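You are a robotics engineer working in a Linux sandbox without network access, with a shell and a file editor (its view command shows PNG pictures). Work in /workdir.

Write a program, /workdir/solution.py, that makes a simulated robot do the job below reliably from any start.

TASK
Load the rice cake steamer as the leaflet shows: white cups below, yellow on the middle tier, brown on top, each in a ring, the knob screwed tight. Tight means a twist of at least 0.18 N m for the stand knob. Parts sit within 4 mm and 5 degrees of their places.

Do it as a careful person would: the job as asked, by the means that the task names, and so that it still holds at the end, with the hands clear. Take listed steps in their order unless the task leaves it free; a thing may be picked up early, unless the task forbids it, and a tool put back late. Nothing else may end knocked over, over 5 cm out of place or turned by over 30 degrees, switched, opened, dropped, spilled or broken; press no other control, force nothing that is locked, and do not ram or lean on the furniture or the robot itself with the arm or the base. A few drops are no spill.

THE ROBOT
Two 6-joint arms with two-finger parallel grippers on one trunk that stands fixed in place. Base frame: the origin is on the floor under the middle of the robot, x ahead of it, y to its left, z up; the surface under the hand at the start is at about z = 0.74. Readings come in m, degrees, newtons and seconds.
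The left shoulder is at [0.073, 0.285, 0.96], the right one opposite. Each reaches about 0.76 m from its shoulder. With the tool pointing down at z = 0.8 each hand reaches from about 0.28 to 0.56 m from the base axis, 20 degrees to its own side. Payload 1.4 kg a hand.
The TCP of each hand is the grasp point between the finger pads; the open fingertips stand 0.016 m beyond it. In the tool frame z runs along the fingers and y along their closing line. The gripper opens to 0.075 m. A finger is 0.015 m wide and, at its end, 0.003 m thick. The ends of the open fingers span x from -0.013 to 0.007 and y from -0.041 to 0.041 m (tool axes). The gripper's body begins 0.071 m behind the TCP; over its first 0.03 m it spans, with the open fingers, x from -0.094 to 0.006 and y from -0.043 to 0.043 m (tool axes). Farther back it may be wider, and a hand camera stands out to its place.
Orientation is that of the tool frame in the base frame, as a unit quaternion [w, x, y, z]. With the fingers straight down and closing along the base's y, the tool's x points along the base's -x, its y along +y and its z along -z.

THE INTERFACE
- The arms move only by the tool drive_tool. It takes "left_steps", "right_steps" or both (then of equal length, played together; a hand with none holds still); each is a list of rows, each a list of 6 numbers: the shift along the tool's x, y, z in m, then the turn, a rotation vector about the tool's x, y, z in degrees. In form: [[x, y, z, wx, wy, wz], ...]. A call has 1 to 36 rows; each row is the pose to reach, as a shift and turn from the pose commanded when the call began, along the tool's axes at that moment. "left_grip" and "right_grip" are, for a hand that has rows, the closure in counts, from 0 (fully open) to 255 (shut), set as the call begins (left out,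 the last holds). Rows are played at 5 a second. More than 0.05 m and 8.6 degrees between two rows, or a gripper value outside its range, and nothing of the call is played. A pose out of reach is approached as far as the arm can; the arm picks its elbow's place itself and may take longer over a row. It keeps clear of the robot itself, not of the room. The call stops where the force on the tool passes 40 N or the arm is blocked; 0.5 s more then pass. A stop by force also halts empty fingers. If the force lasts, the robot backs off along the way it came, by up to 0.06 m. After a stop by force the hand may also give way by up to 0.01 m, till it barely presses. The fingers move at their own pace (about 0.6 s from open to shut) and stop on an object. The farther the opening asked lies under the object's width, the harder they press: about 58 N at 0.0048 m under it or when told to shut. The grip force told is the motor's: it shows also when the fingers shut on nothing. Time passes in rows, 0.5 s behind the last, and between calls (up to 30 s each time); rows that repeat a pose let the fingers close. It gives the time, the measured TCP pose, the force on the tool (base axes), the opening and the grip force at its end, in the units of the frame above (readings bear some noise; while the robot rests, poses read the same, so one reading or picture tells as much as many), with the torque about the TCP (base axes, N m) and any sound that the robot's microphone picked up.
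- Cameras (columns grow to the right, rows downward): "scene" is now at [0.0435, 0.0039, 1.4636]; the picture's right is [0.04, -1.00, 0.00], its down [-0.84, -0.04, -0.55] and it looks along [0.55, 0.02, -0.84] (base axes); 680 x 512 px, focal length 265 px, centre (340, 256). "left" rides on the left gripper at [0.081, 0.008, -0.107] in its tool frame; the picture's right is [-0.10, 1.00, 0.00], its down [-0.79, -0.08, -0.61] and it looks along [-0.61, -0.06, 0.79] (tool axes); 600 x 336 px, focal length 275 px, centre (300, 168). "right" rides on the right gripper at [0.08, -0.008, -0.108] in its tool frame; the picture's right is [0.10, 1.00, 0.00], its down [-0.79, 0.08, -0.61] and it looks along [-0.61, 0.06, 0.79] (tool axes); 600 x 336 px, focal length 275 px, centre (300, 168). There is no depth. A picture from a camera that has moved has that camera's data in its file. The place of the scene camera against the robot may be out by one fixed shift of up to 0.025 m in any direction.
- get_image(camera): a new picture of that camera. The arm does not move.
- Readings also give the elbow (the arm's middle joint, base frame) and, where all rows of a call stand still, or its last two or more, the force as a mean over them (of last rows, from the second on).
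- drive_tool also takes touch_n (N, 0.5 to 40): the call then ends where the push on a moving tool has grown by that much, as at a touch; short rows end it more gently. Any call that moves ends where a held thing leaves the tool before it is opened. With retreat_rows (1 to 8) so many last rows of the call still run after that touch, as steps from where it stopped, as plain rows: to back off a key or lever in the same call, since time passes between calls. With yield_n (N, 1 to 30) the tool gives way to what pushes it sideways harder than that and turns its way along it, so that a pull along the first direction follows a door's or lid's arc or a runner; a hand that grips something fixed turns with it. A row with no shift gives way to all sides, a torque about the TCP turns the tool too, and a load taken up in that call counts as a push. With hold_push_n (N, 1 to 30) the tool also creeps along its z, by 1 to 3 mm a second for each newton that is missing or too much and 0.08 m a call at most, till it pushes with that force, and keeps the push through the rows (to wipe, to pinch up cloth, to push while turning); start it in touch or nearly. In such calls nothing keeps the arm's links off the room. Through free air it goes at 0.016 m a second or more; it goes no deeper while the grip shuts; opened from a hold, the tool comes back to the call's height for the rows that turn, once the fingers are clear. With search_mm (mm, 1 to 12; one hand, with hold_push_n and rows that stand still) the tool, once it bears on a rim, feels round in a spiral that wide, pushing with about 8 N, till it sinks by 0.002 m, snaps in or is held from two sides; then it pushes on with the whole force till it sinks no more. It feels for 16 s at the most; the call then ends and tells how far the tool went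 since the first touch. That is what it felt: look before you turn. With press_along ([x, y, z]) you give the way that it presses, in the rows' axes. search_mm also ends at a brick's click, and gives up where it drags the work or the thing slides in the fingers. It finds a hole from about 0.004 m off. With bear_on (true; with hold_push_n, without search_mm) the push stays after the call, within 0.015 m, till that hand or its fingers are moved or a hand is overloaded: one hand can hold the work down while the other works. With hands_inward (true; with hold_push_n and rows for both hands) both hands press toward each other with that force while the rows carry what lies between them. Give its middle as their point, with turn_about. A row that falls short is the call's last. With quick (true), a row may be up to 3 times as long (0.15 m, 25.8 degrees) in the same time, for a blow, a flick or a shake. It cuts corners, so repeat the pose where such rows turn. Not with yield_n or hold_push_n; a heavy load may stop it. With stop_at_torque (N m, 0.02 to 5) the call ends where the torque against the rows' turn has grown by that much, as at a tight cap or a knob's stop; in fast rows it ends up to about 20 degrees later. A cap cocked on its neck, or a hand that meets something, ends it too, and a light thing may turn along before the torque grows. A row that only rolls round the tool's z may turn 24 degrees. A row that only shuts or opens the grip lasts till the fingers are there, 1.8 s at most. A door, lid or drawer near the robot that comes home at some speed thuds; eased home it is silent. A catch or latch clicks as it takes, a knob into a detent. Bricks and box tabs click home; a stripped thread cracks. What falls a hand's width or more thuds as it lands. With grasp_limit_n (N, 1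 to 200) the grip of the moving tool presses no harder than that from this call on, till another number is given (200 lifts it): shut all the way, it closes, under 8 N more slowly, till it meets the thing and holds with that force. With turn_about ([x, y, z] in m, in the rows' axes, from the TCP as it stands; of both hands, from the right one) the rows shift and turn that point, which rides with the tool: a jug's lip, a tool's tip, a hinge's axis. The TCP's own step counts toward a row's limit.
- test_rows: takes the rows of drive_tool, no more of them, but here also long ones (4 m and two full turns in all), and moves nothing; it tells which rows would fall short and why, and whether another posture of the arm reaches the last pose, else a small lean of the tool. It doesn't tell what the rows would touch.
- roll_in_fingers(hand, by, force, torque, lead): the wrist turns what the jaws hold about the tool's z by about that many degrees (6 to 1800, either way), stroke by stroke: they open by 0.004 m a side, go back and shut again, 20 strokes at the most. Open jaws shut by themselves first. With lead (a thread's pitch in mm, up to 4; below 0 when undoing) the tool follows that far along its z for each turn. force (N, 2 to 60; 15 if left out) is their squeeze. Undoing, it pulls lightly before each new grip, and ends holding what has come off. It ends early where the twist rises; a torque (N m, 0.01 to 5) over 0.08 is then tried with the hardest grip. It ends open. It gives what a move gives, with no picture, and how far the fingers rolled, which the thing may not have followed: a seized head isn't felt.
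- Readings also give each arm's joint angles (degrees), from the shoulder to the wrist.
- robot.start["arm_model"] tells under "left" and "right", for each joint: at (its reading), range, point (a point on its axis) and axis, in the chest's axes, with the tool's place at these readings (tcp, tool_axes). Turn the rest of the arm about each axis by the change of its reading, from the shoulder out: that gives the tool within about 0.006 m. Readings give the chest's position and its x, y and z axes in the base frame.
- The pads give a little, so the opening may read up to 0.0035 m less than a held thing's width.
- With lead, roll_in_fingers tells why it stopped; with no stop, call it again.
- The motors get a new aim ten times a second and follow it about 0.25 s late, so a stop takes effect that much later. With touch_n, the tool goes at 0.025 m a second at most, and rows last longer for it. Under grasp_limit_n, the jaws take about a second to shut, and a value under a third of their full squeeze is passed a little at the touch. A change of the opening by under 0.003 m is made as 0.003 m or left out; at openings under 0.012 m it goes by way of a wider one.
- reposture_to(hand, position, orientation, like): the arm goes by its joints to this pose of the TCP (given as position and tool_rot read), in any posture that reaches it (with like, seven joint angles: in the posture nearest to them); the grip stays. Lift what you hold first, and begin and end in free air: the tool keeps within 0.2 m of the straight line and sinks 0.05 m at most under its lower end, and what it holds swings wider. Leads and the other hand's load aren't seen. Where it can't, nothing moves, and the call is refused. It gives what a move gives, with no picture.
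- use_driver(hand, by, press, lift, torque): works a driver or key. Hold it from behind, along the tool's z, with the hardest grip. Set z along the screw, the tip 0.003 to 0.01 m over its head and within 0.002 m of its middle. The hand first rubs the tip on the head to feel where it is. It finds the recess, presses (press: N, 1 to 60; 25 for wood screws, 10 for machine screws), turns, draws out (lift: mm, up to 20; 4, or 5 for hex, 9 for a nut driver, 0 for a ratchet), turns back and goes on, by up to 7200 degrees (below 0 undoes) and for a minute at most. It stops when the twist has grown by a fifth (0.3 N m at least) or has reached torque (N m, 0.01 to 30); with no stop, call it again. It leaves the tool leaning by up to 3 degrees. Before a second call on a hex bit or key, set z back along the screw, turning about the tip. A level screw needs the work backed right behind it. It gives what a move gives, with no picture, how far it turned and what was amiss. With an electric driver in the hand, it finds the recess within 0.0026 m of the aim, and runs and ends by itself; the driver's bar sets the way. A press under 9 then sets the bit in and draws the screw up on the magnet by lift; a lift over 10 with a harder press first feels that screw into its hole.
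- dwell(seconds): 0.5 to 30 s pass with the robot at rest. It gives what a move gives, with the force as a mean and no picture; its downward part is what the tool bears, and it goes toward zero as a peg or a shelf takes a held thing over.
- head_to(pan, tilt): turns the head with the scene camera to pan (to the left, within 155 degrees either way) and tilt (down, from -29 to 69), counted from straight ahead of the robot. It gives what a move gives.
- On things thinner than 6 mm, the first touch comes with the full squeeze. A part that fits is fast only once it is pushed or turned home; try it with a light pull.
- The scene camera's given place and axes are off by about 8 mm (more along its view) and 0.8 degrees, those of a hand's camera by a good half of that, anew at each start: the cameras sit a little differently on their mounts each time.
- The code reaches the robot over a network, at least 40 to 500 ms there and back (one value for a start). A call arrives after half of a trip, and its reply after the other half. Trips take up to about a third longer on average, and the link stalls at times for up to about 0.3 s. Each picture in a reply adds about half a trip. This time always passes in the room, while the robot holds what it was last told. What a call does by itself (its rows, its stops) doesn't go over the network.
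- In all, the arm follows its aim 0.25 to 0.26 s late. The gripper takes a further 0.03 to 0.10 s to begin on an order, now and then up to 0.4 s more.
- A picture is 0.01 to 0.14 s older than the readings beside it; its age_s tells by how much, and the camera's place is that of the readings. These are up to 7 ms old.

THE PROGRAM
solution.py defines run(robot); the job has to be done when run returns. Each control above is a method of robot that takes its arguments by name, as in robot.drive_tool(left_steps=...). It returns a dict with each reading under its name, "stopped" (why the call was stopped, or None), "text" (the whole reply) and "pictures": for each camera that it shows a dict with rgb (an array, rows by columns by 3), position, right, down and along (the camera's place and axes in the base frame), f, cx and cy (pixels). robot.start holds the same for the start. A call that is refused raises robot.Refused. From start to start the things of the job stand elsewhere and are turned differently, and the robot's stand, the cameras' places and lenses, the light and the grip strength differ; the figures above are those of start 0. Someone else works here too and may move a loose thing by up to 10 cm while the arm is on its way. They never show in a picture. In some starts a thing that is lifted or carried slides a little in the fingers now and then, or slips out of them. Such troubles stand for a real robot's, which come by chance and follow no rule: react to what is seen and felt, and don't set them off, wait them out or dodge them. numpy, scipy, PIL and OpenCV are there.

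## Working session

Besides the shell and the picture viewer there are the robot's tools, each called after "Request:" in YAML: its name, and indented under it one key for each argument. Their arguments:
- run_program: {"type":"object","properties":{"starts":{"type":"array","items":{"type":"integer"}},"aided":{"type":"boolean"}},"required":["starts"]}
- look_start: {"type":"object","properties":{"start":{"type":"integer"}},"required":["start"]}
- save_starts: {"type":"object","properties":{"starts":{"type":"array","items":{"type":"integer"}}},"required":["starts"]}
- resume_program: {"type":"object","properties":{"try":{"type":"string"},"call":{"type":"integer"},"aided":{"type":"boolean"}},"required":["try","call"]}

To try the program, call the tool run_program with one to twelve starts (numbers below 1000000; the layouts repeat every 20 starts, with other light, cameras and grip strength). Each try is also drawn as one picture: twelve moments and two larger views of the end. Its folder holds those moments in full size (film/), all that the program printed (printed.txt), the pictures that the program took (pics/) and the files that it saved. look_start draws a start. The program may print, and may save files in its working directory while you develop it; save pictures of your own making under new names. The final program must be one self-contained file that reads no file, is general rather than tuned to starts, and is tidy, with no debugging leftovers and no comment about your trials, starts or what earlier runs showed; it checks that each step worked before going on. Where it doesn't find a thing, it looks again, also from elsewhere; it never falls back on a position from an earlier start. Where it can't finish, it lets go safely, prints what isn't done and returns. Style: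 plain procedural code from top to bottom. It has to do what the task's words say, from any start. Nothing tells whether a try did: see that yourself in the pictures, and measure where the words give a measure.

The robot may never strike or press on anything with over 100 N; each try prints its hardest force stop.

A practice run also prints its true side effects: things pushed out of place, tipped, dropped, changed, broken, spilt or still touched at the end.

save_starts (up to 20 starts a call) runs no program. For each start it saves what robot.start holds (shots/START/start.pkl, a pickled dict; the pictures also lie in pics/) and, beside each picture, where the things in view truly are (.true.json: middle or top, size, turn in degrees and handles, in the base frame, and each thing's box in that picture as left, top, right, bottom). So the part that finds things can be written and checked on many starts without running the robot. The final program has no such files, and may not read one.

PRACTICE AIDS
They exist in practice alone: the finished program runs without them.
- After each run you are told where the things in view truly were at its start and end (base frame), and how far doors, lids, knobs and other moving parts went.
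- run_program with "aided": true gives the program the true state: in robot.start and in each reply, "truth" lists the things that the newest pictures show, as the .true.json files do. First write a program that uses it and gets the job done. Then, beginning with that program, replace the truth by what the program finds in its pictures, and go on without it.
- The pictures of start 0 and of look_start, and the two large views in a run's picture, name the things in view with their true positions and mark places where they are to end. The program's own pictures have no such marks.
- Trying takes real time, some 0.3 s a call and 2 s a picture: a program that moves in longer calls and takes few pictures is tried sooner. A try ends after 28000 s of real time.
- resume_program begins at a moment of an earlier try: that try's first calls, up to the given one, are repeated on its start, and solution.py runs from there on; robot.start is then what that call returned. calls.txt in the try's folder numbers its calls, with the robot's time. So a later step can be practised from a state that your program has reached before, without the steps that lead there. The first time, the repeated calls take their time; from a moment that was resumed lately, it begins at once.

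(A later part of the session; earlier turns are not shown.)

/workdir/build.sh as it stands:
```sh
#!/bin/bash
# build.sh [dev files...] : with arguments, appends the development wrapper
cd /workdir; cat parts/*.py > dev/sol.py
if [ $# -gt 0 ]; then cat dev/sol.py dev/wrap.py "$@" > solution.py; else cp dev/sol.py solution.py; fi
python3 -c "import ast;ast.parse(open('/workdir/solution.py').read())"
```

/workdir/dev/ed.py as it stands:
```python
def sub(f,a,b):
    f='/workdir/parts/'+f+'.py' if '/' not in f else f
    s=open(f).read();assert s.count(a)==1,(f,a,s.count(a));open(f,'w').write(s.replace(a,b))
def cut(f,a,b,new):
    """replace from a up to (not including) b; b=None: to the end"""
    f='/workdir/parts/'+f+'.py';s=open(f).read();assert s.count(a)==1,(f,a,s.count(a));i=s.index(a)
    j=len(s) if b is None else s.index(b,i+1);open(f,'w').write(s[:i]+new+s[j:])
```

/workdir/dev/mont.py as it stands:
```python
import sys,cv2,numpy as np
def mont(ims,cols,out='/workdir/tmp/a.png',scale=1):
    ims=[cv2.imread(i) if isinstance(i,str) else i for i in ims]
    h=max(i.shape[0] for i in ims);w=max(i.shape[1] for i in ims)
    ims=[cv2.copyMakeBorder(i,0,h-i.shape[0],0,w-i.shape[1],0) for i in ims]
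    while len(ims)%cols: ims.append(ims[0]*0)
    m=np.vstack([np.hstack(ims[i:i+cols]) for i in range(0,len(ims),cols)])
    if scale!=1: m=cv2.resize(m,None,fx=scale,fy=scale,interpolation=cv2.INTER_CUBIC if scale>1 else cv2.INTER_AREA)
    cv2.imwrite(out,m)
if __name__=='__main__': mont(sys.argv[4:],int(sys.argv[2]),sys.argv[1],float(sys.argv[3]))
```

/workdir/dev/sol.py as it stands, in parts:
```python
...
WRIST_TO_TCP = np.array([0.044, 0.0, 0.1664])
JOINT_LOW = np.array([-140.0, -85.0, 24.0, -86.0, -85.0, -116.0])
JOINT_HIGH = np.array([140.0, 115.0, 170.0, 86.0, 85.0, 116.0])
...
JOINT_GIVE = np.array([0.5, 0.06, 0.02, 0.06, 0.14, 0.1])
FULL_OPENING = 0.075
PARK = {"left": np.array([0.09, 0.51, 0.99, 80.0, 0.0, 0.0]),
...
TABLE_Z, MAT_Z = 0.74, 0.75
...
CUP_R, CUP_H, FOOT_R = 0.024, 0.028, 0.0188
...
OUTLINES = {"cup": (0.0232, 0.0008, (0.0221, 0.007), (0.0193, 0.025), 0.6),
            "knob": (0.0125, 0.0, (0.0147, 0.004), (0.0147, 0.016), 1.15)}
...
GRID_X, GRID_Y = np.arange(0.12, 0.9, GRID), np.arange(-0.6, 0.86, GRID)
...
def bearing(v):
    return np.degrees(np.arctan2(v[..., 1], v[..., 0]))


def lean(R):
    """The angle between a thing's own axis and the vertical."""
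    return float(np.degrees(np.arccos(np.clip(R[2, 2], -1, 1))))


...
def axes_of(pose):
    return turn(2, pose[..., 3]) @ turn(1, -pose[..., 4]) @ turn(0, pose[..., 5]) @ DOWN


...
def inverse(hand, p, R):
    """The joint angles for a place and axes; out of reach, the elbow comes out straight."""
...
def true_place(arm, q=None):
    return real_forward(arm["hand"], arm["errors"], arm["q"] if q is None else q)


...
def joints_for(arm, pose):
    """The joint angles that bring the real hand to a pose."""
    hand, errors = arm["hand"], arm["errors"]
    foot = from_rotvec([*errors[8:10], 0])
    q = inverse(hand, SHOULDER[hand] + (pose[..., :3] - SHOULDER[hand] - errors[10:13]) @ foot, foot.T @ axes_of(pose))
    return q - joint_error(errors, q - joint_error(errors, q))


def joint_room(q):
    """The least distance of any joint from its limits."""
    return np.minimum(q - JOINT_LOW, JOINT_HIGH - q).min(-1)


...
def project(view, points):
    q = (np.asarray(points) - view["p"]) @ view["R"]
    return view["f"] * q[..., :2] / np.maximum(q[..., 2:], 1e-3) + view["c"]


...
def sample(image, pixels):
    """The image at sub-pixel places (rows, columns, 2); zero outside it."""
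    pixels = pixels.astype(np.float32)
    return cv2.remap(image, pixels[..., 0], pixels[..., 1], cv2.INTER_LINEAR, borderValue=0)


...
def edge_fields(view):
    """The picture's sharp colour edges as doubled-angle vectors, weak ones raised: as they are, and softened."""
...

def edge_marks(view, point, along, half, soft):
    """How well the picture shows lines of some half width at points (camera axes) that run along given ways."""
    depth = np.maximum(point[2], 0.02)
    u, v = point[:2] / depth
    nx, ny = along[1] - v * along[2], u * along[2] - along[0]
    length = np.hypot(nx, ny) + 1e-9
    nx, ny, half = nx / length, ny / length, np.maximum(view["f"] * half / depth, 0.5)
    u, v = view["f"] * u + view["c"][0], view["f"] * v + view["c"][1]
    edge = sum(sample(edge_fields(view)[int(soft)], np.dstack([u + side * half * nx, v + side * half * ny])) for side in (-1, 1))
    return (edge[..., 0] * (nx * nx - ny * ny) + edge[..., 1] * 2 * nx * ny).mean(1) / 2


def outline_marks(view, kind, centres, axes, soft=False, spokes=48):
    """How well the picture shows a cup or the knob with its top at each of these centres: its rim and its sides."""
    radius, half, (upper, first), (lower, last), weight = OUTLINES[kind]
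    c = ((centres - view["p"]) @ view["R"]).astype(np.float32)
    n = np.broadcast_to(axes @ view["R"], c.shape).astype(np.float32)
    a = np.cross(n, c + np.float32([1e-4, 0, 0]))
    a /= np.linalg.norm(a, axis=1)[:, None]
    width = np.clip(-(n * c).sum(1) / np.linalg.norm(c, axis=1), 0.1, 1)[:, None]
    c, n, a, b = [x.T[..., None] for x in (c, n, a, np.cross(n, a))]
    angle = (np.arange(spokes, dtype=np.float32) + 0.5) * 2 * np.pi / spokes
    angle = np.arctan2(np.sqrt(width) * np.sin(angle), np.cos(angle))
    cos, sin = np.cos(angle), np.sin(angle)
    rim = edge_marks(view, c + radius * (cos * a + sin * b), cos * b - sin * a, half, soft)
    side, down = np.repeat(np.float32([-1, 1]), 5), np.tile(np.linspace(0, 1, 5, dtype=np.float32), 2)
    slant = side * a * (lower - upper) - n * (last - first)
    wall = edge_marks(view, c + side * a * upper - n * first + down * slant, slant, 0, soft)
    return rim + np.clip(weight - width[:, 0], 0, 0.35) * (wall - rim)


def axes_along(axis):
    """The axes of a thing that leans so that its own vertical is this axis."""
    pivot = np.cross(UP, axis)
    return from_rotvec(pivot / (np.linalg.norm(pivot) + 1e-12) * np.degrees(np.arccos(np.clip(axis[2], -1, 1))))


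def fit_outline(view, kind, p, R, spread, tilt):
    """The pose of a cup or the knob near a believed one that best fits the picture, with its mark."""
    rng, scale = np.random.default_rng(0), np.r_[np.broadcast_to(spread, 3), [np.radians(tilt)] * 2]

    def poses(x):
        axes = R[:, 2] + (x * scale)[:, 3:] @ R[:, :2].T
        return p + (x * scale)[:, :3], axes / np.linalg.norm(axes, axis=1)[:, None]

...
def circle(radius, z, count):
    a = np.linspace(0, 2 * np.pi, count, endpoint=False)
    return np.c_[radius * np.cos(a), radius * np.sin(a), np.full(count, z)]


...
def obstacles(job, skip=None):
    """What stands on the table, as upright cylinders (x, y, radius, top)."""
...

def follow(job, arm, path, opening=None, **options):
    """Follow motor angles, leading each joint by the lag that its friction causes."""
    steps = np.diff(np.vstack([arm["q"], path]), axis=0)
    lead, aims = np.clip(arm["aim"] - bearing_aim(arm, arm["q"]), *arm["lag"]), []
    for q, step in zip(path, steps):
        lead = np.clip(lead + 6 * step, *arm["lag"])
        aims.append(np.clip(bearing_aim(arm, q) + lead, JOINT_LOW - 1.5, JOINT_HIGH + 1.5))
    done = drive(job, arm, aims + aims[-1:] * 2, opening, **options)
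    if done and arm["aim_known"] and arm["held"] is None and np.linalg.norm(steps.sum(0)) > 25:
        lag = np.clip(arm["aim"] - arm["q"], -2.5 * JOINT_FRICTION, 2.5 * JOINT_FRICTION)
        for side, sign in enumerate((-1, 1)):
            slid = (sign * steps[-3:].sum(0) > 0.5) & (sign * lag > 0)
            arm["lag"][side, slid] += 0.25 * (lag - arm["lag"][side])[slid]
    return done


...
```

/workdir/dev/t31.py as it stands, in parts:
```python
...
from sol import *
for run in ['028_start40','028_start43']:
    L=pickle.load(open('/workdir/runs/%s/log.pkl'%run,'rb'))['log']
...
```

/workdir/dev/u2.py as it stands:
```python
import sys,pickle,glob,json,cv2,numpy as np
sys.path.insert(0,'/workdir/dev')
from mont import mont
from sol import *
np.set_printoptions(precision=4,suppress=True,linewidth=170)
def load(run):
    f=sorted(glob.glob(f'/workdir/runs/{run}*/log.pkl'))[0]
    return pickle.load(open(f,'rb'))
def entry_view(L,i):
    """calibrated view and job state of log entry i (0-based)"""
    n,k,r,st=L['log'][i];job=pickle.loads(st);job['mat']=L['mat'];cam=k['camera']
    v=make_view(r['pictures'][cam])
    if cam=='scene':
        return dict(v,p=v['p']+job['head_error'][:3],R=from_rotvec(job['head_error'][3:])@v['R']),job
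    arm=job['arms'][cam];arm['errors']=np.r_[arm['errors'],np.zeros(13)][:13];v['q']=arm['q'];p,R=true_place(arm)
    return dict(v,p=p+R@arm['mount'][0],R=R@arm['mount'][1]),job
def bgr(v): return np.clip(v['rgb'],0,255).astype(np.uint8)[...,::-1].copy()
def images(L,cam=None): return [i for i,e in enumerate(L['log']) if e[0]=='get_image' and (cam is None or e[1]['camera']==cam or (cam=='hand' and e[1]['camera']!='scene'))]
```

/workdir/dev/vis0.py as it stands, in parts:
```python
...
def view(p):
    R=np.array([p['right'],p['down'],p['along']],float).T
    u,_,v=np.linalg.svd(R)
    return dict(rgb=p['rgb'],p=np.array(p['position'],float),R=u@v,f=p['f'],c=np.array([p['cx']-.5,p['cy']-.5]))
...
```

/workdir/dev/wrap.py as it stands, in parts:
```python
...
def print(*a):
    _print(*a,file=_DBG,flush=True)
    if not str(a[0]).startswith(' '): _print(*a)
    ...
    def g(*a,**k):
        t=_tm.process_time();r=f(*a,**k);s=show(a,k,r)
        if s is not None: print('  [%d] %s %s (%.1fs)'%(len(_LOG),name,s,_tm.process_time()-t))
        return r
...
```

Request:
resume_program:
  try: "029_start41"
  call: 354
  aided: true

```text
start 41: the program ran to its end; ended at 746 s after 54 calls; force stops 0; side effects: cups yellow1 is still touched; picture: runs/031_start41/film.png
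truly, at the start (base frame, m): steamer stand middle [0.534, 0.192, 0.829], turned -2.0 degrees; white batter cup middle [0.34, -0.09, 0.764], turned 8.0 degrees; white batter cup middle [0.365, 0.047, 0.764], turned 32.0 degrees; white batter cup middle [0.604, -0.035, 0.764], turned 171.0 degrees; white batter cup middle [0.642, -0.143, 0.764], turned 18.0 degrees; steamer tier middle [0.559, 0.404, 0.771], turned -69.0 degrees; yellow batter cup middle [0.427, -0.208, 0.764], turned -5.0 degrees; yellow batter cup middle [0.496, -0.183, 0.764], turned 91.0 degrees; yellow batter cup middle [0.509, -0.032, 0.764], turned 171.0 degrees; yellow batter cup middle [0.495, -0.103, 0.764], turned 91.0 degrees; steamer tier middle [0.406, 0.536, 0.771], turned -49.0 degrees; brown batter cup middle [0.342, -0.184, 0.764], turned 18.0 degrees; brown batter cup middle [0.363, 0.167, 0.764], turned 152.0 degrees; brown batter cup middle [0.561, 0.059, 0.764], turned -44.0 degrees; brown batter cup middle [0.398, -0.025, 0.764], turned 91.0 degrees; stand knob middle [0.375, 0.311, 0.762], turned 157.0 degrees
truly, at the end (base frame, m): steamer stand middle [0.522, 0.201, 0.829], turned -3.0 degrees; white batter cup middle [0.482, 0.166, 0.785], turned 129.0 degrees; steamer tier middle [0.522, 0.201, 0.831], turned -97.0 degrees; yellow batter cup middle [0.555, 0.16, 0.827], turned 40.0 degrees; yellow batter cup middle [0.623, 0.361, 0.871], turned 173.0 degrees; yellow batter cup middle [0.48, 0.17, 0.827], turned -128.0 degrees; yellow batter cup middle [0.489, 0.241, 0.827], turned 93.0 degrees; steamer tier middle [0.406, 0.536, 0.771], turned -49.0 degrees; brown batter cup middle [0.342, -0.184, 0.764], turned 18.0 degrees; brown batter cup middle [0.363, 0.168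, 0.764], turned 152.0 degrees; brown batter cup middle [0.561, 0.059, 0.764], turned -44.0 degrees; brown batter cup middle [0.398, -0.025, 0.764], turned 91.0 degrees; stand knob middle [0.375, 0.311, 0.762], turned 157.0 degrees; blue prep board middle [0.488, 0.202, 0.745], turned -89.0 degrees; rice cake steamer leaflet middle [0.801, 0.149, 0.873], turned -96.0 degrees
start [ 9. 24. 81. 60. -4. -8.] [-3.1, -0.4, -1.5] [ 1 -1  0]/1 [ 1 -1 -1]/1 [ 1 -1 -1]/1
r55 [ 7. 50. 57. 58. -3. -6.] [-5.4, -0.8, -0.4] [-1 -1 -1]/0 [-1 -1 -1]/0 [-1 -1  0]/0
r57 [ 7. 57. 42. 64. -3. -6.] [0.4, -0.2, 0.5] [ 1 -1  2]/2 [-2 -1  0]/1 [-1 -1  0]/1
r58 [ 7. 64. 32. 70. -2. -6.] [3.7, 1.1, -0.4] [23  2 34]/5 [-4 -1  0]/2 [-5 -1  0]/2
r58 slow [ 7. 64. 30. 71. -3. -6.] [1.7, 1.4, 0.4] [15  1 25]/4 [-5 -2 -1]/2 [-5 -1 -1]/2
r59 [ 7. 75. 22. 79. -2. -5.] [3.6, 0.1, -1.3] [38  3 48]/4 [45  4 60]/2 [16  1 27]/5
low r60 [ 7. 78. 18. 69. -2. -5.] [1.5, 1.3, -1.3] [38  5 48]/6 [53  6 84]/11 [37  4 63]/10
t10 r535 [ 7. 69. 22. 85. -2. -7.] [3.4, 0.9, -1.5] [32  4 41]/6 [39  5 55]/2 [16  2 28]/6
t30 r615 [ 7. 61. 38. 55. -4. -5.] [0.6, 1.0, 0.2] [ 4  2 10]/12 [-2  1  1]/10 [-3  0  1]/10
```

```bash
cd /workdir; grep "^ " runs/031_start41/debug.txt
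```

```text
 errors [ 0.3129  0.0677 -0.8585 -3.3982  0.1635 -0.8895  0.6477  0.3348  0.2596 -0.4145 -0.0193 -0.0041 -0.0027]
 back [ 9. 26. 97. 43. -3. -8.] [0.0, -0.5, 0.5] [ 0 -1  0]/1 [ 0 -1  0]/1 [ 0 -1  0]/1
 back [ 9. 26. 97. 42. -3. -8.] [3.3, 0.3, -0.8] [ 1 -1  1]/1 [ 1 -1  1]/1 [ 1 -1  1]/1
 back [ 9. 26. 98. 43. -4. -8.] [0.3, -0.1, -1.6] [ 0 -1  1]/3 [ 0 -1  0]/3 [ 0 -1  0]/3
 back [ 9. 26. 98. 41. -4. -8.] [0.4, -0.4, -2.3] [-32  -6 -21]/7 [ 0 -1  2]/2 [ 0 -1  1]/2
 back [ 9. 26. 98. 42. -4. -8.] [-1.1, 0.0, -2.0] [-44  -7 -29]/8 [-1 -1  1]/2 [ 0 -1  1]/1
  [37] drive_tool stopped in row 8 (left hand): the arm was blocked; the commanded pose is now the measured one ['stops so far: 1', 'stopped in row 8 (left hand): the arm was blocked; the commanded pose is now the measured one']
  [38] dwell None ['stops so far: 1']
  [39] dwell None ['stops so far: 1']
 back [ 9. 23. 99. 40. -4. -8.] [-2.8, -0.9, -0.8] [-73 -12 -58]/7 [-44  -8 -33]/6 [-1 -1  0]/2
  [40] drive_tool None ['stops so far: 1']
  [41] dwell None ['stops so far: 1']
  [42] dwell None ['stops so far: 1']
  [43] drive_tool None ['stops so far: 1']
  [44] dwell None ['stops so far: 1']
  [45] dwell None ['stops so far: 1']
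 back [ 8. 22. 99. 41. -3. -7.] [-3.8, -1.3, -1.3] [-57 -10 -44]/2 [-48  -9 -37]/5 [-9 -4 -7]/2
  [46] drive_tool None ['stops so far: 1']
  [47] dwell None ['stops so far: 1']
  [48] dwell None ['stops so far: 1']
  [49] drive_tool stopped in row 7 (left hand): the arm was blocked; the commanded pose is now the measured one ['stops so far: 2', 'stopped in row 7 (left hand): the arm was blocked; the commanded pose is now the measured one']
  [50] dwell None ['stops so far: 2']
  [51] dwell None ['stops so far: 2']
 back [  9.  21. 100.  39.  -3.  -7.] [-2.3, 0.2, -0.4] [-62 -10 -53]/4 [-34  -7 -28]/3 [ 1 -1  1]/4
  [52] drive_tool None ['stops so far: 2']
  [53] dwell None ['stops so far: 2']
  [54] dwell None ['stops so far: 2']
```

```bash
cd /workdir/dev; cat > t37.py <<'E'
from u2 import *
ims=[];D=[]
for run in ('026','029_start48','029_start41','028_start43','028_start40'):
  L=load(run);one=[]
  for i in images(L):
    T=[t for t in L['log'][i][2]['truth'] if 'cup' in t['name'] and 60<t['tilt']<100 and t['centre'][2]>0.7]
    if not T: continue
    v,job=entry_view(L,i)
    for t in T:
        P=np.array(t['centre']);u=project(v,P);d=np.linalg.norm(v['p']-P);w=int(v['f']*0.055/d);H,W=v['rgb'].shape[:2]
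        if w<u[0]<W-w and w<u[1]<H-w and (d<0.33 or 'q' not in v):
            x,y=u.astype(int);a=cv2.resize(bgr(v)[y-w:y+w,x-w:x+w],(150,150),interpolation=cv2.INTER_CUBIC);cv2.putText(a,'%d %.2f'%(i+1,d),(3,14),0,0.45,(0,255,0),1)
            if not any(np.linalg.norm(o[1]-v['p'])<0.02 and np.linalg.norm(o[2]-P)<0.01 for o in one): one.append((a,v['p'],P))
            t0=t
  print(run,len(one),t0);ims+=[o[0] for o in one[:12]]
mont(ims,9)
E
python3 t37.py
```

```text
026 37 {'name': 'white batter cup', 'centre': [0.465, -0.093, 0.77], 'size': [0.048, 0.048, 0.028], 'yaw': -23.0, 'tilt': 79, 'foot_top_z': [0.735, 0.806]}
029_start48 3 {'name': 'white batter cup', 'centre': [0.25, -0.251, 0.77], 'size': [0.048, 0.048, 0.028], 'yaw': 102.0, 'tilt': 79, 'foot_top_z': [0.735, 0.805]}
029_start41 11 {'name': 'yellow batter cup', 'centre': [0.428, 0.057, 0.771], 'size': [0.048, 0.048, 0.028], 'yaw': 41.0, 'tilt': 79, 'foot_top_z': [0.737, 0.804]}
028_start43 5 {'name': 'yellow batter cup', 'centre': [0.527, -0.217, 0.77], 'size': [0.048, 0.048, 0.028], 'yaw': 152.0, 'tilt': 79, 'foot_top_z': [0.74, 0.8]}
028_start40 2 {'name': 'brown batter cup', 'centre': [0.362, -0.423, 0.77], 'size': [0.048, 0.048, 0.028], 'yaw': 143.0, 'tilt': 79, 'foot_top_z': [0.735, 0.805]}
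```

View /workdir/tmp/a.png

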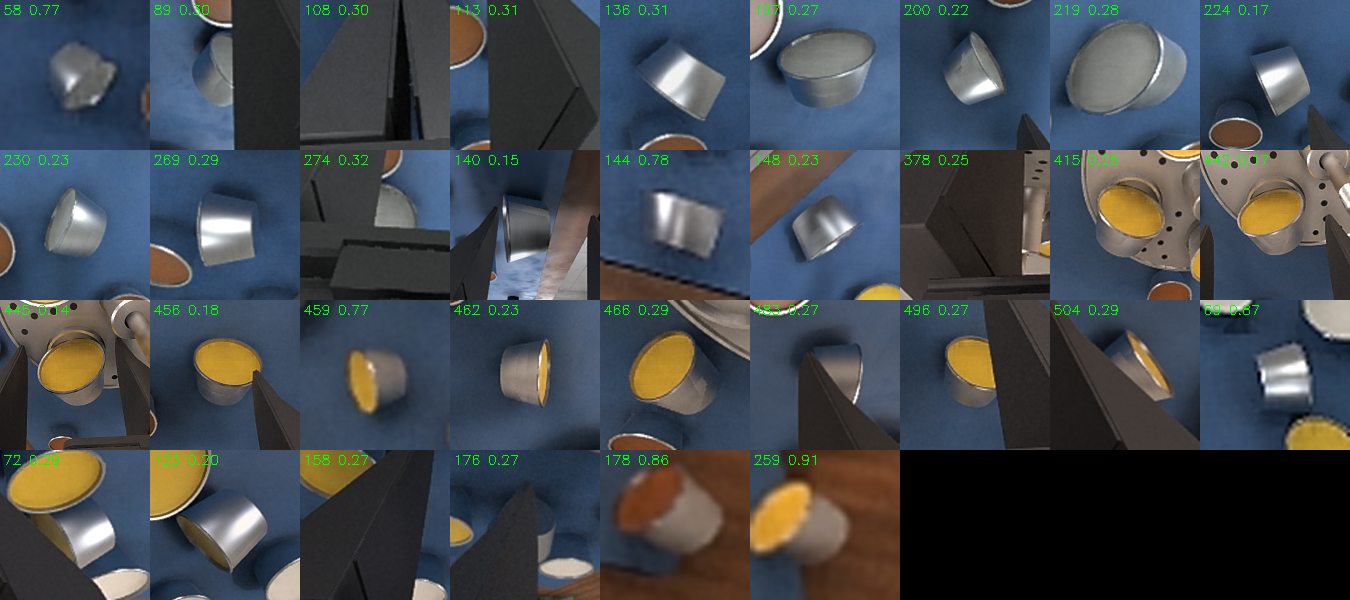

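```bash
cd /workdir; cp -r parts tmp/parts_ctx5a; cat > /tmp/p.py <<'E'
import sys;sys.path.insert(0,'/workdir/dev')
from ed import *
# --- pacing and reach
sub('00_head','JOINT_LOW = np.array([-140.0, -85.0, 24.0, -86.0, -85.0, -116.0])','JOINT_LOW = np.array([-140.0, -85.0, 29.0, -86.0, -85.0, -116.0])')
sub('00_head','FULL_OPENING = 0.075','STRAIGHT_ELBOW, FULL_OPENING = 13.8, 0.075')
cut('10_kin','def joint_room(q):',None,'''def joint_room(arm, poses):
    """For each pose, the least distance of any joint from its limits, at the motors or at the links."""
    motors, links = [np.minimum(q - JOINT_LOW, JOINT_HIGH - q).min(-1)
                     for q in (joints_for(arm, poses), inverse(arm["hand"], poses[..., :3], axes_of(poses)))]
    return np.minimum(motors, links + 2)


''')
import re,glob
for f in glob.glob('/workdir/parts/*.py'):
    s=open(f).read();t=re.sub(r'joint_room\(joints_for\(arm, ((?:[^()]|\([^()]*\))*)\)\)',r'joint_room(arm, \1)',s)
    if t!=s: open(f,'w').write(t)
sub('40_move','''def follow(job, arm, path, opening=None, **options):
    """Follow motor angles, leading each joint by the lag that its friction causes."""
    steps = np.diff(np.vstack([arm["q"], path]), axis=0)
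''','''def paced(arm, path):
    """Add rows to a path where the elbow is nearly straight: there the links catch up with the motors only slowly."""
    path = np.vstack([arm["q"], path])
    links = inverse(arm["hand"], *true_place(arm, path))
    bend = np.maximum(np.minimum(path[:, 2], links[:, 2]) - STRAIGHT_ELBOW, 10)
    change = abs(np.diff(links - path, axis=0)).max(1) + abs(np.diff(4.5 / np.sin(np.radians(bend))))
    rows = np.r_[0, np.cumsum(np.maximum(change, 1))]
    times = np.linspace(0, rows[-1], int(rows[-1] + 1.7))[1:]
    return np.stack([np.interp(times, rows, angles) for angles in path.T], 1)


def follow(job, arm, path, opening=None, **options):
    """Follow motor angles, leading each joint by the lag that its friction causes."""
    path = paced(arm, path)
    steps = np.diff(np.vstack([arm["q"], path]), axis=0)
''')
sub('50_calib','''    fit = (joint_room(arm, poses) > 5)''','''    cost += 1.5 * np.maximum(60 - joints_for(arm, poses)[:, 2], 0)
    fit = (joint_room(arm, poses) > 5)''')
# --- edge marks
cut('25_rims','def edge_marks(','def axes_along','''def edge_marks(view, point, along, half, soft):
    """How well the picture shows lines of some half width at points (camera axes) that run along given ways.

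    Gives a mark for each point and the length that its way has in the picture.
    """
    depth = np.maximum(point[2], 0.02)
    u, v = point[:2] / depth
    nx, ny = along[1] - v * along[2], u * along[2] - along[0]
    length = np.hypot(nx, ny) + 1e-9
    nx, ny, half = nx / length, ny / length, np.maximum(view["f"] * half / depth, 0.5)
    u, v = view["f"] * u + view["c"][0], view["f"] * v + view["c"][1]
    edge = sum(sample(edge_fields(view)[int(soft)], np.dstack([u + side * half * nx, v + side * half * ny])) for side in (-1, 1))
    return (edge[..., 0] * (nx * nx - ny * ny) + edge[..., 1] * 2 * nx * ny) / 2, length


def rim_frames(view, centres, axes):
    """Round things in the camera's axes: their centres and axes, the radius across the view and the one that points away."""
    c = ((centres - view["p"]) @ view["R"]).astype(np.float32)
    n = np.broadcast_to(axes @ view["R"], c.shape).astype(np.float32)
    a = np.cross(c + np.float32([1e-4, 0, 0]), n)
    a /= np.linalg.norm(a, axis=1)[:, None]
    return [x.T[..., None] for x in (c, n, a, np.cross(n, a))]


def outline_marks(view, kind, centres, axes, soft=False, spokes=48):
    """How well the picture shows a cup or the knob with its top at each of these centres: its rim and its sides."""
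    if kind == "fallen":
        return whole_marks(view, centres, axes, soft, spokes // 2)
    radius, half, (upper, first), (lower, last), weight = OUTLINES[kind]
    c, n, a, b = rim_frames(view, centres, axes)
    width = np.clip(-(n * c).sum(0) / np.linalg.norm(c, axis=0), 0.1, 1)
    angle = (np.arange(spokes, dtype=np.float32) + 0.5) * 2 * np.pi / spokes
    angle = np.arctan2(np.sqrt(width) * np.sin(angle), np.cos(angle))
    cos, sin = np.cos(angle), np.sin(angle)
    rim = edge_marks(view, c + radius * (cos * a + sin * b), cos * b - sin * a, half, soft)[0].mean(1)
    side, down = np.repeat(np.float32([-1, 1]), 5), np.tile(np.linspace(0, 1, 5, dtype=np.float32), 2)
    slant = side * a * (lower - upper) - n * (last - first)
    wall = edge_marks(view, c + side * a * upper - n * first + down * slant, slant, 0, soft)[0].mean(1)
    return rim + np.clip(weight - width[:, 0], 0, 0.35) * (wall - rim)


def whole_marks(view, centres, axes, soft, spokes):
    """How well the picture shows all that is in sight of a cup's rim, foot and sides, however the cup lies."""
    c, n, a, b = rim_frames(view, centres, axes)
    facing, share = (n * c).sum(0), (np.arange(spokes, dtype=np.float32) + 0.5) / spokes
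    limb = np.arccos(np.clip((facing * (CUP_R - FOOT_R) / CUP_H - CUP_R) / ((b * c).sum(0) + 1e-6), -1, 1))
    points, ways = [], []
    for radius, depth, hidden in ((CUP_R - 0.0004, 0, limb * (facing > 0)), (FOOT_R, CUP_H, limb * (facing < CUP_H))):
        angle = hidden + 2 * (np.pi - hidden) * share
        points.append(c - depth * n + radius * (np.cos(angle) * b + np.sin(angle) * a))
        ways.append(radius * 2 * (np.pi - hidden) * (np.cos(angle) * a - np.sin(angle) * b))
    for side in (-1, 1):
        out = np.cos(limb) * b + side * np.sin(limb) * a
        slant = out * (FOOT_R - CUP_R + 0.001) - n * CUP_H
        points.append(c + out * (CUP_R - 0.001) + share[1::3] * slant)
        ways.append(slant * np.float32(4.5) * np.sin(limb) + 0 * points[-1])
    marks, lengths = edge_marks(view, np.concatenate(points, 2), np.concatenate(ways, 2), 0, soft)
    return (marks * lengths).sum(1) / lengths.sum(1)


''')
E
python3 /tmp/p.py; grep -n "joint_room" parts/*.py dev/spy*.py | cut -c1-170; ./build.sh
cd dev; cat > t38.py <<'E'
# dataset of lying cups and a test of the search
from u2 import *
import time
def fallen_poses(job,view):
    X, Y = np.meshgrid(GRID_X[::2], GRID_Y[::2], indexing="ij")
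    mat = job["mat"][::2, ::2]
    grounds = [(mat > -0.01, MAT_Z), ((mat < 0) & (mat > -0.15) & (X < job["back"][::2]), TABLE_Z)]
    grounds += [(np.hypot(X - x, Y - y) < radius, top) for x, y, radius, top in obstacles(job) if 0.02 < radius < 0.1]
    middles = np.vstack([np.c_[X[where], Y[where], np.full(where.sum(), z + 0.021)] for where, z in grounds])
    pixels = project(view, middles)
    seen = ((pixels > 8) & (pixels < np.array(view["rgb"].shape[1::-1]) - 8)).all(1) & (np.linalg.norm(view["p"]-middles,axis=1)<(0.36 if 'q' in view else 1.5))
    return middles[seen]
def find_fallen(job,view):
    mid=fallen_poses(job,view);axes=circle(0.983,0.182,16)
    small=dict(view,rgb=cv2.pyrDown(view['rgb']),f=view['f']/2,c=view['c']/2) if 'q' in view else dict(view)
    small.pop('edges',None)
    marks=np.array([np.concatenate([whole_marks(small,part+0.014*ax,ax,'q' in view,12) for part in np.array_split(mid,len(mid)//8000+1)]) for ax in axes])
    best,which=marks.max(0),marks.argmax(0);out=[]
    for _ in range(8):
        i=best.argmax();m=best[i];best[np.hypot(*(mid-mid[i]).T[:2])<0.03]=-1
        f=fit_outline(view,'fallen',mid[i]+0.014*axes[which[i]],axes_along(axes[which[i]]),0.003,8);f['coarse']=m;out.append(f)
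    return sorted(out,key=lambda f:-f['mark'])
if __name__=='__main__':
  D=[]
  for run in ('026','029_start48','029_start41','028_start43','028_start40'):
    L=load(run);one=[]
    for i in images(L):
      T=[t for t in L['log'][i][2]['truth'] if 'cup' in t['name'] and 60<t['tilt']<100 and t['centre'][2]>0.7]
      if not T: continue
      v,job=entry_view(L,i)
      for t in T:
        P=np.array(t['centre']);u=project(v,P);d=np.linalg.norm(v['p']-P);w=int(v['f']*0.04/d);H,W=v['rgb'].shape[:2]
        if w<u[0]<W-w and w<u[1]<H-w and (d<0.33 or 'q' not in v) and not any(np.linalg.norm(o[0]-v['p'])<0.02 and np.linalg.norm(o[1]-P)<0.01 for o in one):
            if 'q' in v and u[1]>150 and abs(u[0]-300)<200: continue
            one.append((v['p'],P));D.append((run,i+1,v,job,P,L['log'][i][2]['truth']))
  pickle.dump(D,open('/workdir/tmp/lying.pkl','wb'));print(len(D))
  for run,i,v,job,P,T in D:
    t0=time.time();F=find_fallen(job,v);dt=time.time()-t0
    err=[np.linalg.norm(f['p']-0.014*f['R'][:,2]-P) for f in F];k=int(np.argmin(err));f=F[k]
    ly=[np.array(t['centre']) for t in T if 'cup' in t['name'] and t['tilt']>60]
    false=[g['mark'] for g in F if min(np.linalg.norm(g['p']-0.014*g['R'][:,2]-c) for c in ly)>0.015]
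    print(run[-8:],i,'d %.2f rank %d coarse %.2f mark %.2f err %s dir %.0f lean %.0f | false %.2f (%.1fs)'%(np.linalg.norm(v['p']-P),k,f['coarse'],f['mark'],((f['p']-0.014*f['R'][:,2]-P)*1000).round(),bearing(f['R'][:,2]),lean(f['R']),max(false,default=0),dt))
E
python3 t38.py
```

```text
parts/10_kin.py:111:def joint_room(arm, poses):
parts/30_space.py:144:    end_gaps, end_room = clearance(job, arm, ends, points, cylinders), joint_room(arm, ends)
parts/30_space.py:150:        free = joint_room(arm, poses) > np.minimum((end_room - 0.5 + 20 * away).min(1), 1)
parts/50_calib.py:75:    fit = (joint_room(arm, poses) > 5) & (np.hypot(*(poses[:, :2] - SHOULDER[hand][:2]).T) > 0.2)
parts/55_find.py:156:        if not found and joint_room(arm, pose) > 2 and travel(job, arm, pose):
parts/60_plan.py:13:    room = np.minimum(joint_room(arm, poses), joint_room(arm, raised(poses, lift)) + 1)
parts/70_cups.py:31:    return straight(job, arm, next((pose for pose in poses if joint_room(arm, pose) > 0), poses[-1]))
dev/spy2.py:21:_spy('straight',lambda a,k,r:None if r and np.linalg.norm(true_pose(a[1])[:3]-a[2][:3])<0.006 else '%s off %s room %.1f'%(r,_mm(true_pose(a[1])[:3]-a[2][:3
32
026 58 d 0.77 rank 2 coarse 0.43 mark 0.54 err [-12. -67.  24.] dir 150 lean 62 | false 0.57 (2.9s)
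026 93 d 0.21 rank 1 coarse 0.40 mark 0.52 err [ 2. -1. -0.] dir -137 lean 80 | false 0.55 (1.0s)
026 117 d 0.24 rank 0 coarse 0.49 mark 0.55 err [ 5.  2. -4.] dir -136 lean 78 | false 0.42 (0.9s)
026 197 d 0.27 rank 0 coarse 0.43 mark 0.59 err [-2.  1. -4.] dir -136 lean 79 | false 0.50 (1.0s)
026 200 d 0.22 rank 0 coarse 0.40 mark 0.53 err [ 2. -2. -4.] dir -136 lean 78 | false 0.48 (1.0s)
026 219 d 0.28 rank 0 coarse 0.51 mark 0.55 err [-2.  1. -1.] dir -137 lean 78 | false 0.51 (0.9s)
026 224 d 0.17 rank 0 coarse 0.44 mark 0.59 err [ 5. -2.  0.] dir -137 lean 78 | false 0.42 (0.9s)
026 230 d 0.23 rank 4 coarse 0.43 mark 0.45 err [ 1. -0. -1.] dir -136 lean 81 | false 0.52 (0.9s)
026 237 d 0.25 rank 0 coarse 0.39 mark 0.58 err [ 1. -2. -4.] dir -136 lean 79 | false 0.47 (0.8s)
026 456 d 0.25 rank 0 coarse 0.40 mark 0.52 err [-1. -0. -1.] dir -136 lean 79 | false 0.49 (1.0s)
026 459 d 0.22 rank 0 coarse 0.43 mark 0.55 err [ 3. -1. -2.] dir -136 lean 79 | false 0.39 (1.0s)
026 676 d 0.13 rank 0 coarse 0.50 mark 0.55 err [ 8. -4. -1.] dir -135 lean 78 | false 0.44 (1.0s)
026 701 d 0.80 rank 2 coarse 0.46 mark 0.56 err [45. 44. -4.] dir 179 lean 60 | false 0.60 (2.8s)
026 711 d 0.25 rank 5 coarse 0.39 mark 0.39 err [ 15. -34.  30.] dir -177 lean 77 | false 0.52 (1.0s)
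026 745 d 0.24 rank 0 coarse 0.35 mark 0.58 err [ 0. -0.  1.] dir -98 lean 79 | false 0.50 (1.0s)
026 869 d 0.30 rank 0 coarse 0.41 mark 0.58 err [ 2.  1. -2.] dir -99 lean 78 | false 0.46 (0.9s)
026 1070 d 0.23 rank 0 coarse 0.40 mark 0.54 err [ 3. -1. -0.] dir -99 lean 80 | false 0.50 (1.0s)
_start48 144 d 0.78 rank 3 coarse 0.42 mark 0.47 err [54. 75. -3.] dir 88 lean 62 | false 0.53 (2.6s)
_start48 148 d 0.23 rank 2 coarse 0.40 mark 0.45 err [-1. -1. -0.] dir -2 lean 78 | false 0.51 (1.1s)
_start41 362 d 0.26 rank 4 coarse 0.43 mark 0.36 err [-9. -4.  7.] dir -22 lean 81 | false 0.48 (0.7s)
_start41 393 d 0.25 rank 3 coarse 0.34 mark 0.40 err [-7. -4.  4.] dir -26 lean 80 | false 0.46 (0.7s)
_start41 415 d 0.25 rank 1 coarse 0.44 mark 0.46 err [-2.  7.  5.] dir 94 lean 75 | false 0.50 (0.8s)
_start41 442 d 0.17 rank 0 coarse 0.55 mark 0.50 err [1. 7. 5.] dir 93 lean 75 | false 0.49 (1.0s)
_start41 456 d 0.18 rank 0 coarse 0.44 mark 0.59 err [ 1. -2. -6.] dir 130 lean 78 | false 0.33 (0.9s)
_start41 459 d 0.77 rank 0 coarse 0.42 mark 0.54 err [0. 1. 1.] dir 127 lean 82 | false 0.53 (2.7s)
_start41 462 d 0.23 rank 0 coarse 0.43 mark 0.58 err [-2. -1. -2.] dir 126 lean 79 | false 0.51 (1.1s)
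_start41 466 d 0.29 rank 0 coarse 0.42 mark 0.63 err [ 1. -2. -2.] dir 127 lean 80 | false 0.52 (0.9s)
_start41 475 d 0.21 rank 0 coarse 0.46 mark 0.64 err [-0. -1. -3.] dir 127 lean 79 | false 0.48 (0.9s)
_start43 69 d 0.87 rank 4 coarse 0.37 mark 0.44 err [-56. -24.  28.] dir 153 lean 76 | false 0.49 (2.9s)
_start43 123 d 0.20 rank 0 coarse 0.42 mark 0.51 err [ 1. -2. -1.] dir -73 lean 78 | false 0.42 (1.0s)
_start40 178 d 0.86 rank 0 coarse 0.49 mark 0.56 err [9. 4. 1.] dir 66 lean 82 | false 0.51 (3.0s)
_start40 259 d 0.91 rank 5 coarse 0.42 mark 0.47 err [-5. 17.  1.] dir 71 lean 83 | false 0.53 (2.9s)
```

```bash
cd /workdir; wc -l parts/*.py; cat build.sh; cat dev/spy1.py dev/spy2.py dev/cap.py dev/wrap.py
```

```text
   62 parts/00_head.py
  117 parts/10_kin.py
  181 parts/20_cam.py
   99 parts/25_rims.py
  164 parts/30_space.py
  228 parts/40_move.py
  176 parts/50_calib.py
  184 parts/55_find.py
   91 parts/60_plan.py
  266 parts/70_cups.py
   96 parts/75_tiers.py
  101 parts/80_knob.py
   32 parts/90_run.py
 1797 total
#!/bin/bash
# build.sh [dev files...] : with arguments, appends the development wrapper
cd /workdir; cat parts/*.py > dev/sol.py
if [ $# -gt 0 ]; then cat dev/sol.py dev/wrap.py "$@" > solution.py; else cp dev/sol.py solution.py; fi
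python3 -c "import ast;ast.parse(open('/workdir/solution.py').read())"
_spy('adjust',lambda a,k,r:'n=%d max=%.1f med=%.1f'%(len(r),r.max(),np.median(r)))
_spy('travel',lambda a,k,r:None if r else 'FAILED %s'%a[2])
def _mm(x): return (np.asarray(x)*1000).round(1)
_spy('survey',lambda a,k,r:'%s n=%d missing %s'%(r,len(a[0]['things']),missing(a[0])))
_spy('plan_move',lambda a,k,r:'%s'%(r and '%s %s %s take %s leave %s ring %s'%(r[0]['hand'],r[1].get('colour') or 'knob',r[1]['p'].round(3),r[2][:2].round(),r[3][:2].round(),r[4])))
_spy('plan_tier',lambda a,k,r:'%s'%(r and '%s %s take %s leave %s'%(r[0]['hand'],r[1]['p'].round(3),r[2][:2].round(),r[3][:2].round())))
for _n in ('plan_stroke','tighten','screw_down','knob_is_home','find_stand','feel_for_post','slide_down','fill_rings','calibrate'): _spy(_n,lambda a,k,r:'%s'%(r,))
def _wrapn(name,before,show):
    f=globals()[name]
    def g(*a,**k):
        b=before(*a,**k);r=f(*a,**k);s=show(b,a,r)
        if s is not None: print('  [%d] %s %s'%(len(_LOG),name,s))
        return r
    globals()[name]=g
_wrapn('trim',lambda job,arm,p,t,tol,s=False:(len(_LOG),landing(arm,p,arm['q'],t[2] if s else None)-t,point_slopes(arm,p,arm['q'])[0][2]-t[2]),
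       lambda b,a,r:'%s n=%d from %s z %.1f to %s'%(r,len(_LOG)-b[0],_mm(b[1][:2]),1000*b[2],_mm(landing(a[1],a[2],a[1]['q'],a[3][2] if len(a)>5 else None)-a[3])[:2]))
_wrapn('sink',lambda job,arm,p,z,*a:(len(_LOG),landing(arm,p,arm['q'],z)),lambda b,a,r:'n=%d off %s'%(len(_LOG)-b[0],_mm(r-b[1])))
_wrapn('see_top',lambda job,*a:dict(job['top']),lambda b,a,r:'%s %s %.1f'%(r,_mm(a[0]['top']['p']-b['p']),bearing((b['R'].T@a[0]['top']['R'])[:,0])))
_FIT=[]
_spy('fit_outline',lambda a,k,r:_FIT.append(r))
_spy('find_plate',lambda a,k,r:_FIT.append(dict(r,mark=r['holes']) if r else dict(p=a[1],R=np.eye(3),mark=0)))
_wrapn('see_again',lambda v,t,*s,**k:t['p'].copy(),lambda b,a,r:'%s %s %.2f %s lean %.1f'%('held' if len(a)>3 else '',r,_FIT[-1]['mark'],_mm(_FIT[-1]['p']-b),lean(_FIT[-1]['R'])))
_spy('straight',lambda a,k,r:None if r and np.linalg.norm(true_pose(a[1])[:3]-a[2][:3])<0.006 else '%s off %s room %.1f'%(r,_mm(true_pose(a[1])[:3]-a[2][:3]),joint_room(a[1]['q'])))
_spy('check_ring',lambda a,k,r:'%s %.2f %s lean %.1f'%(r,_FIT[-1]['mark'],_mm(_FIT[-1]['p']-ring_place(a[0],a[2])-UP*CUP_H),lean(_FIT[-1]['R'])))
for _n in ('take','put_in_ring','set_down'): _spy(_n,lambda a,k,r:None if r else 'FAILED')
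_spy('notice',lambda a,k,r:'fresh' if r else None)
_CAP=2600
_tr0=take_readings
def take_readings(job,reply):
    _tr0(job,reply)
    if reply['time_s']>_CAP: raise SystemError('time cap')
def _stepsave(name):
    f=globals()[name]
    def g(job):
        print(' STEP %s t=%.0f call %d'%(name,job['arms']['left']['reply']['time_s'],len(_LOG)))
        _pk.dump({**{k:v for k,v in job.items() if k!='robot'},'arms':{h:dict(a,reply={k:v for k,v in a['reply'].items() if k!='pictures'}) for h,a in job['arms'].items()}},open('state_%d.pkl'%len(_LOG),'wb'))
        return f(job)
    globals()[name]=g
for _n in ('fill_rings','add_tier','fit_knob'): _stepsave(_n)

# ======================= development wrapper =======================
import pickle as _pk, time as _tm, types as _ty, traceback as _tb
_LOG=[]
_print=print
_DBG=open('debug.txt','w')
def print(*a):
    _print(*a,file=_DBG,flush=True)
    if not str(a[0]).startswith(' '): _print(*a)
_main=run
def _spy(name,show):
    f=globals()[name]
    def g(*a,**k):
        t=_tm.process_time();r=f(*a,**k);s=show(a,k,r)
        if s is not None: print('  [%d] %s %s (%.1fs)'%(len(_LOG),name,s,_tm.process_time()-t))
        return r
    globals()[name]=g
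def _state(job):
    d={k:v for k,v in job.items() if k not in('robot','mat')}
    d['arms']={h:{k:v for k,v in a.items() if k!='reply'} for h,a in job['arms'].items()}
    return _pk.dumps(d)
_JOB=[]
_nj=new_job
def new_job(robot):
    _JOB.append(_nj(robot));return _JOB[-1]
def _proxy(robot):
    P=_ty.SimpleNamespace(start=robot.start,Refused=robot.Refused)
    def mk(n):
        def f(**k):
            r=getattr(robot,n)(**k)
            _LOG.append((n,k,r,_state(_JOB[-1]) if _JOB and n=='get_image' else None))
            if n!='get_image':
                x=[l for l in r['text'].split('\n') if not l.startswith(('left_','right_','time_s','chest','head pan')) and 'joints allow' not in l]
                if x or r['stopped']: print('  [%d] %s'%(len(_LOG),n),r['stopped'],x)
            return r
        return f
    for n in ('drive_tool','get_image','reposture_to','head_to','dwell','test_rows','roll_in_fingers'): setattr(P,n,mk(n))
    return P
np.set_printoptions(precision=4,suppress=True,linewidth=170)
def run(robot):
    try: (globals().get('dev_main') or _main)(_proxy(robot))
    except Exception: print(_tb.format_exc()[-900:])
    finally: _pk.dump(dict(start=robot.start,log=_LOG,end=_state(_JOB[-1]) if _JOB else None,mat=_JOB[-1].get('mat') if _JOB else None),open('log.pkl','wb'))
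def _save(job,name='state.pkl'):
    d={k:v for k,v in job.items() if k!='robot'}
    d['arms']={h:dict(a,reply={k:v for k,v in a['reply'].items() if k!='pictures'}) for h,a in job['arms'].items()}
    _pk.dump(d,open('state_%d.pkl'%len(_LOG),'wb'));print('saved at call',len(_LOG))
def _restore(robot,path):
    job=_pk.load(open(path,'rb'));job['robot']=robot;_JOB.append(job);return job
```

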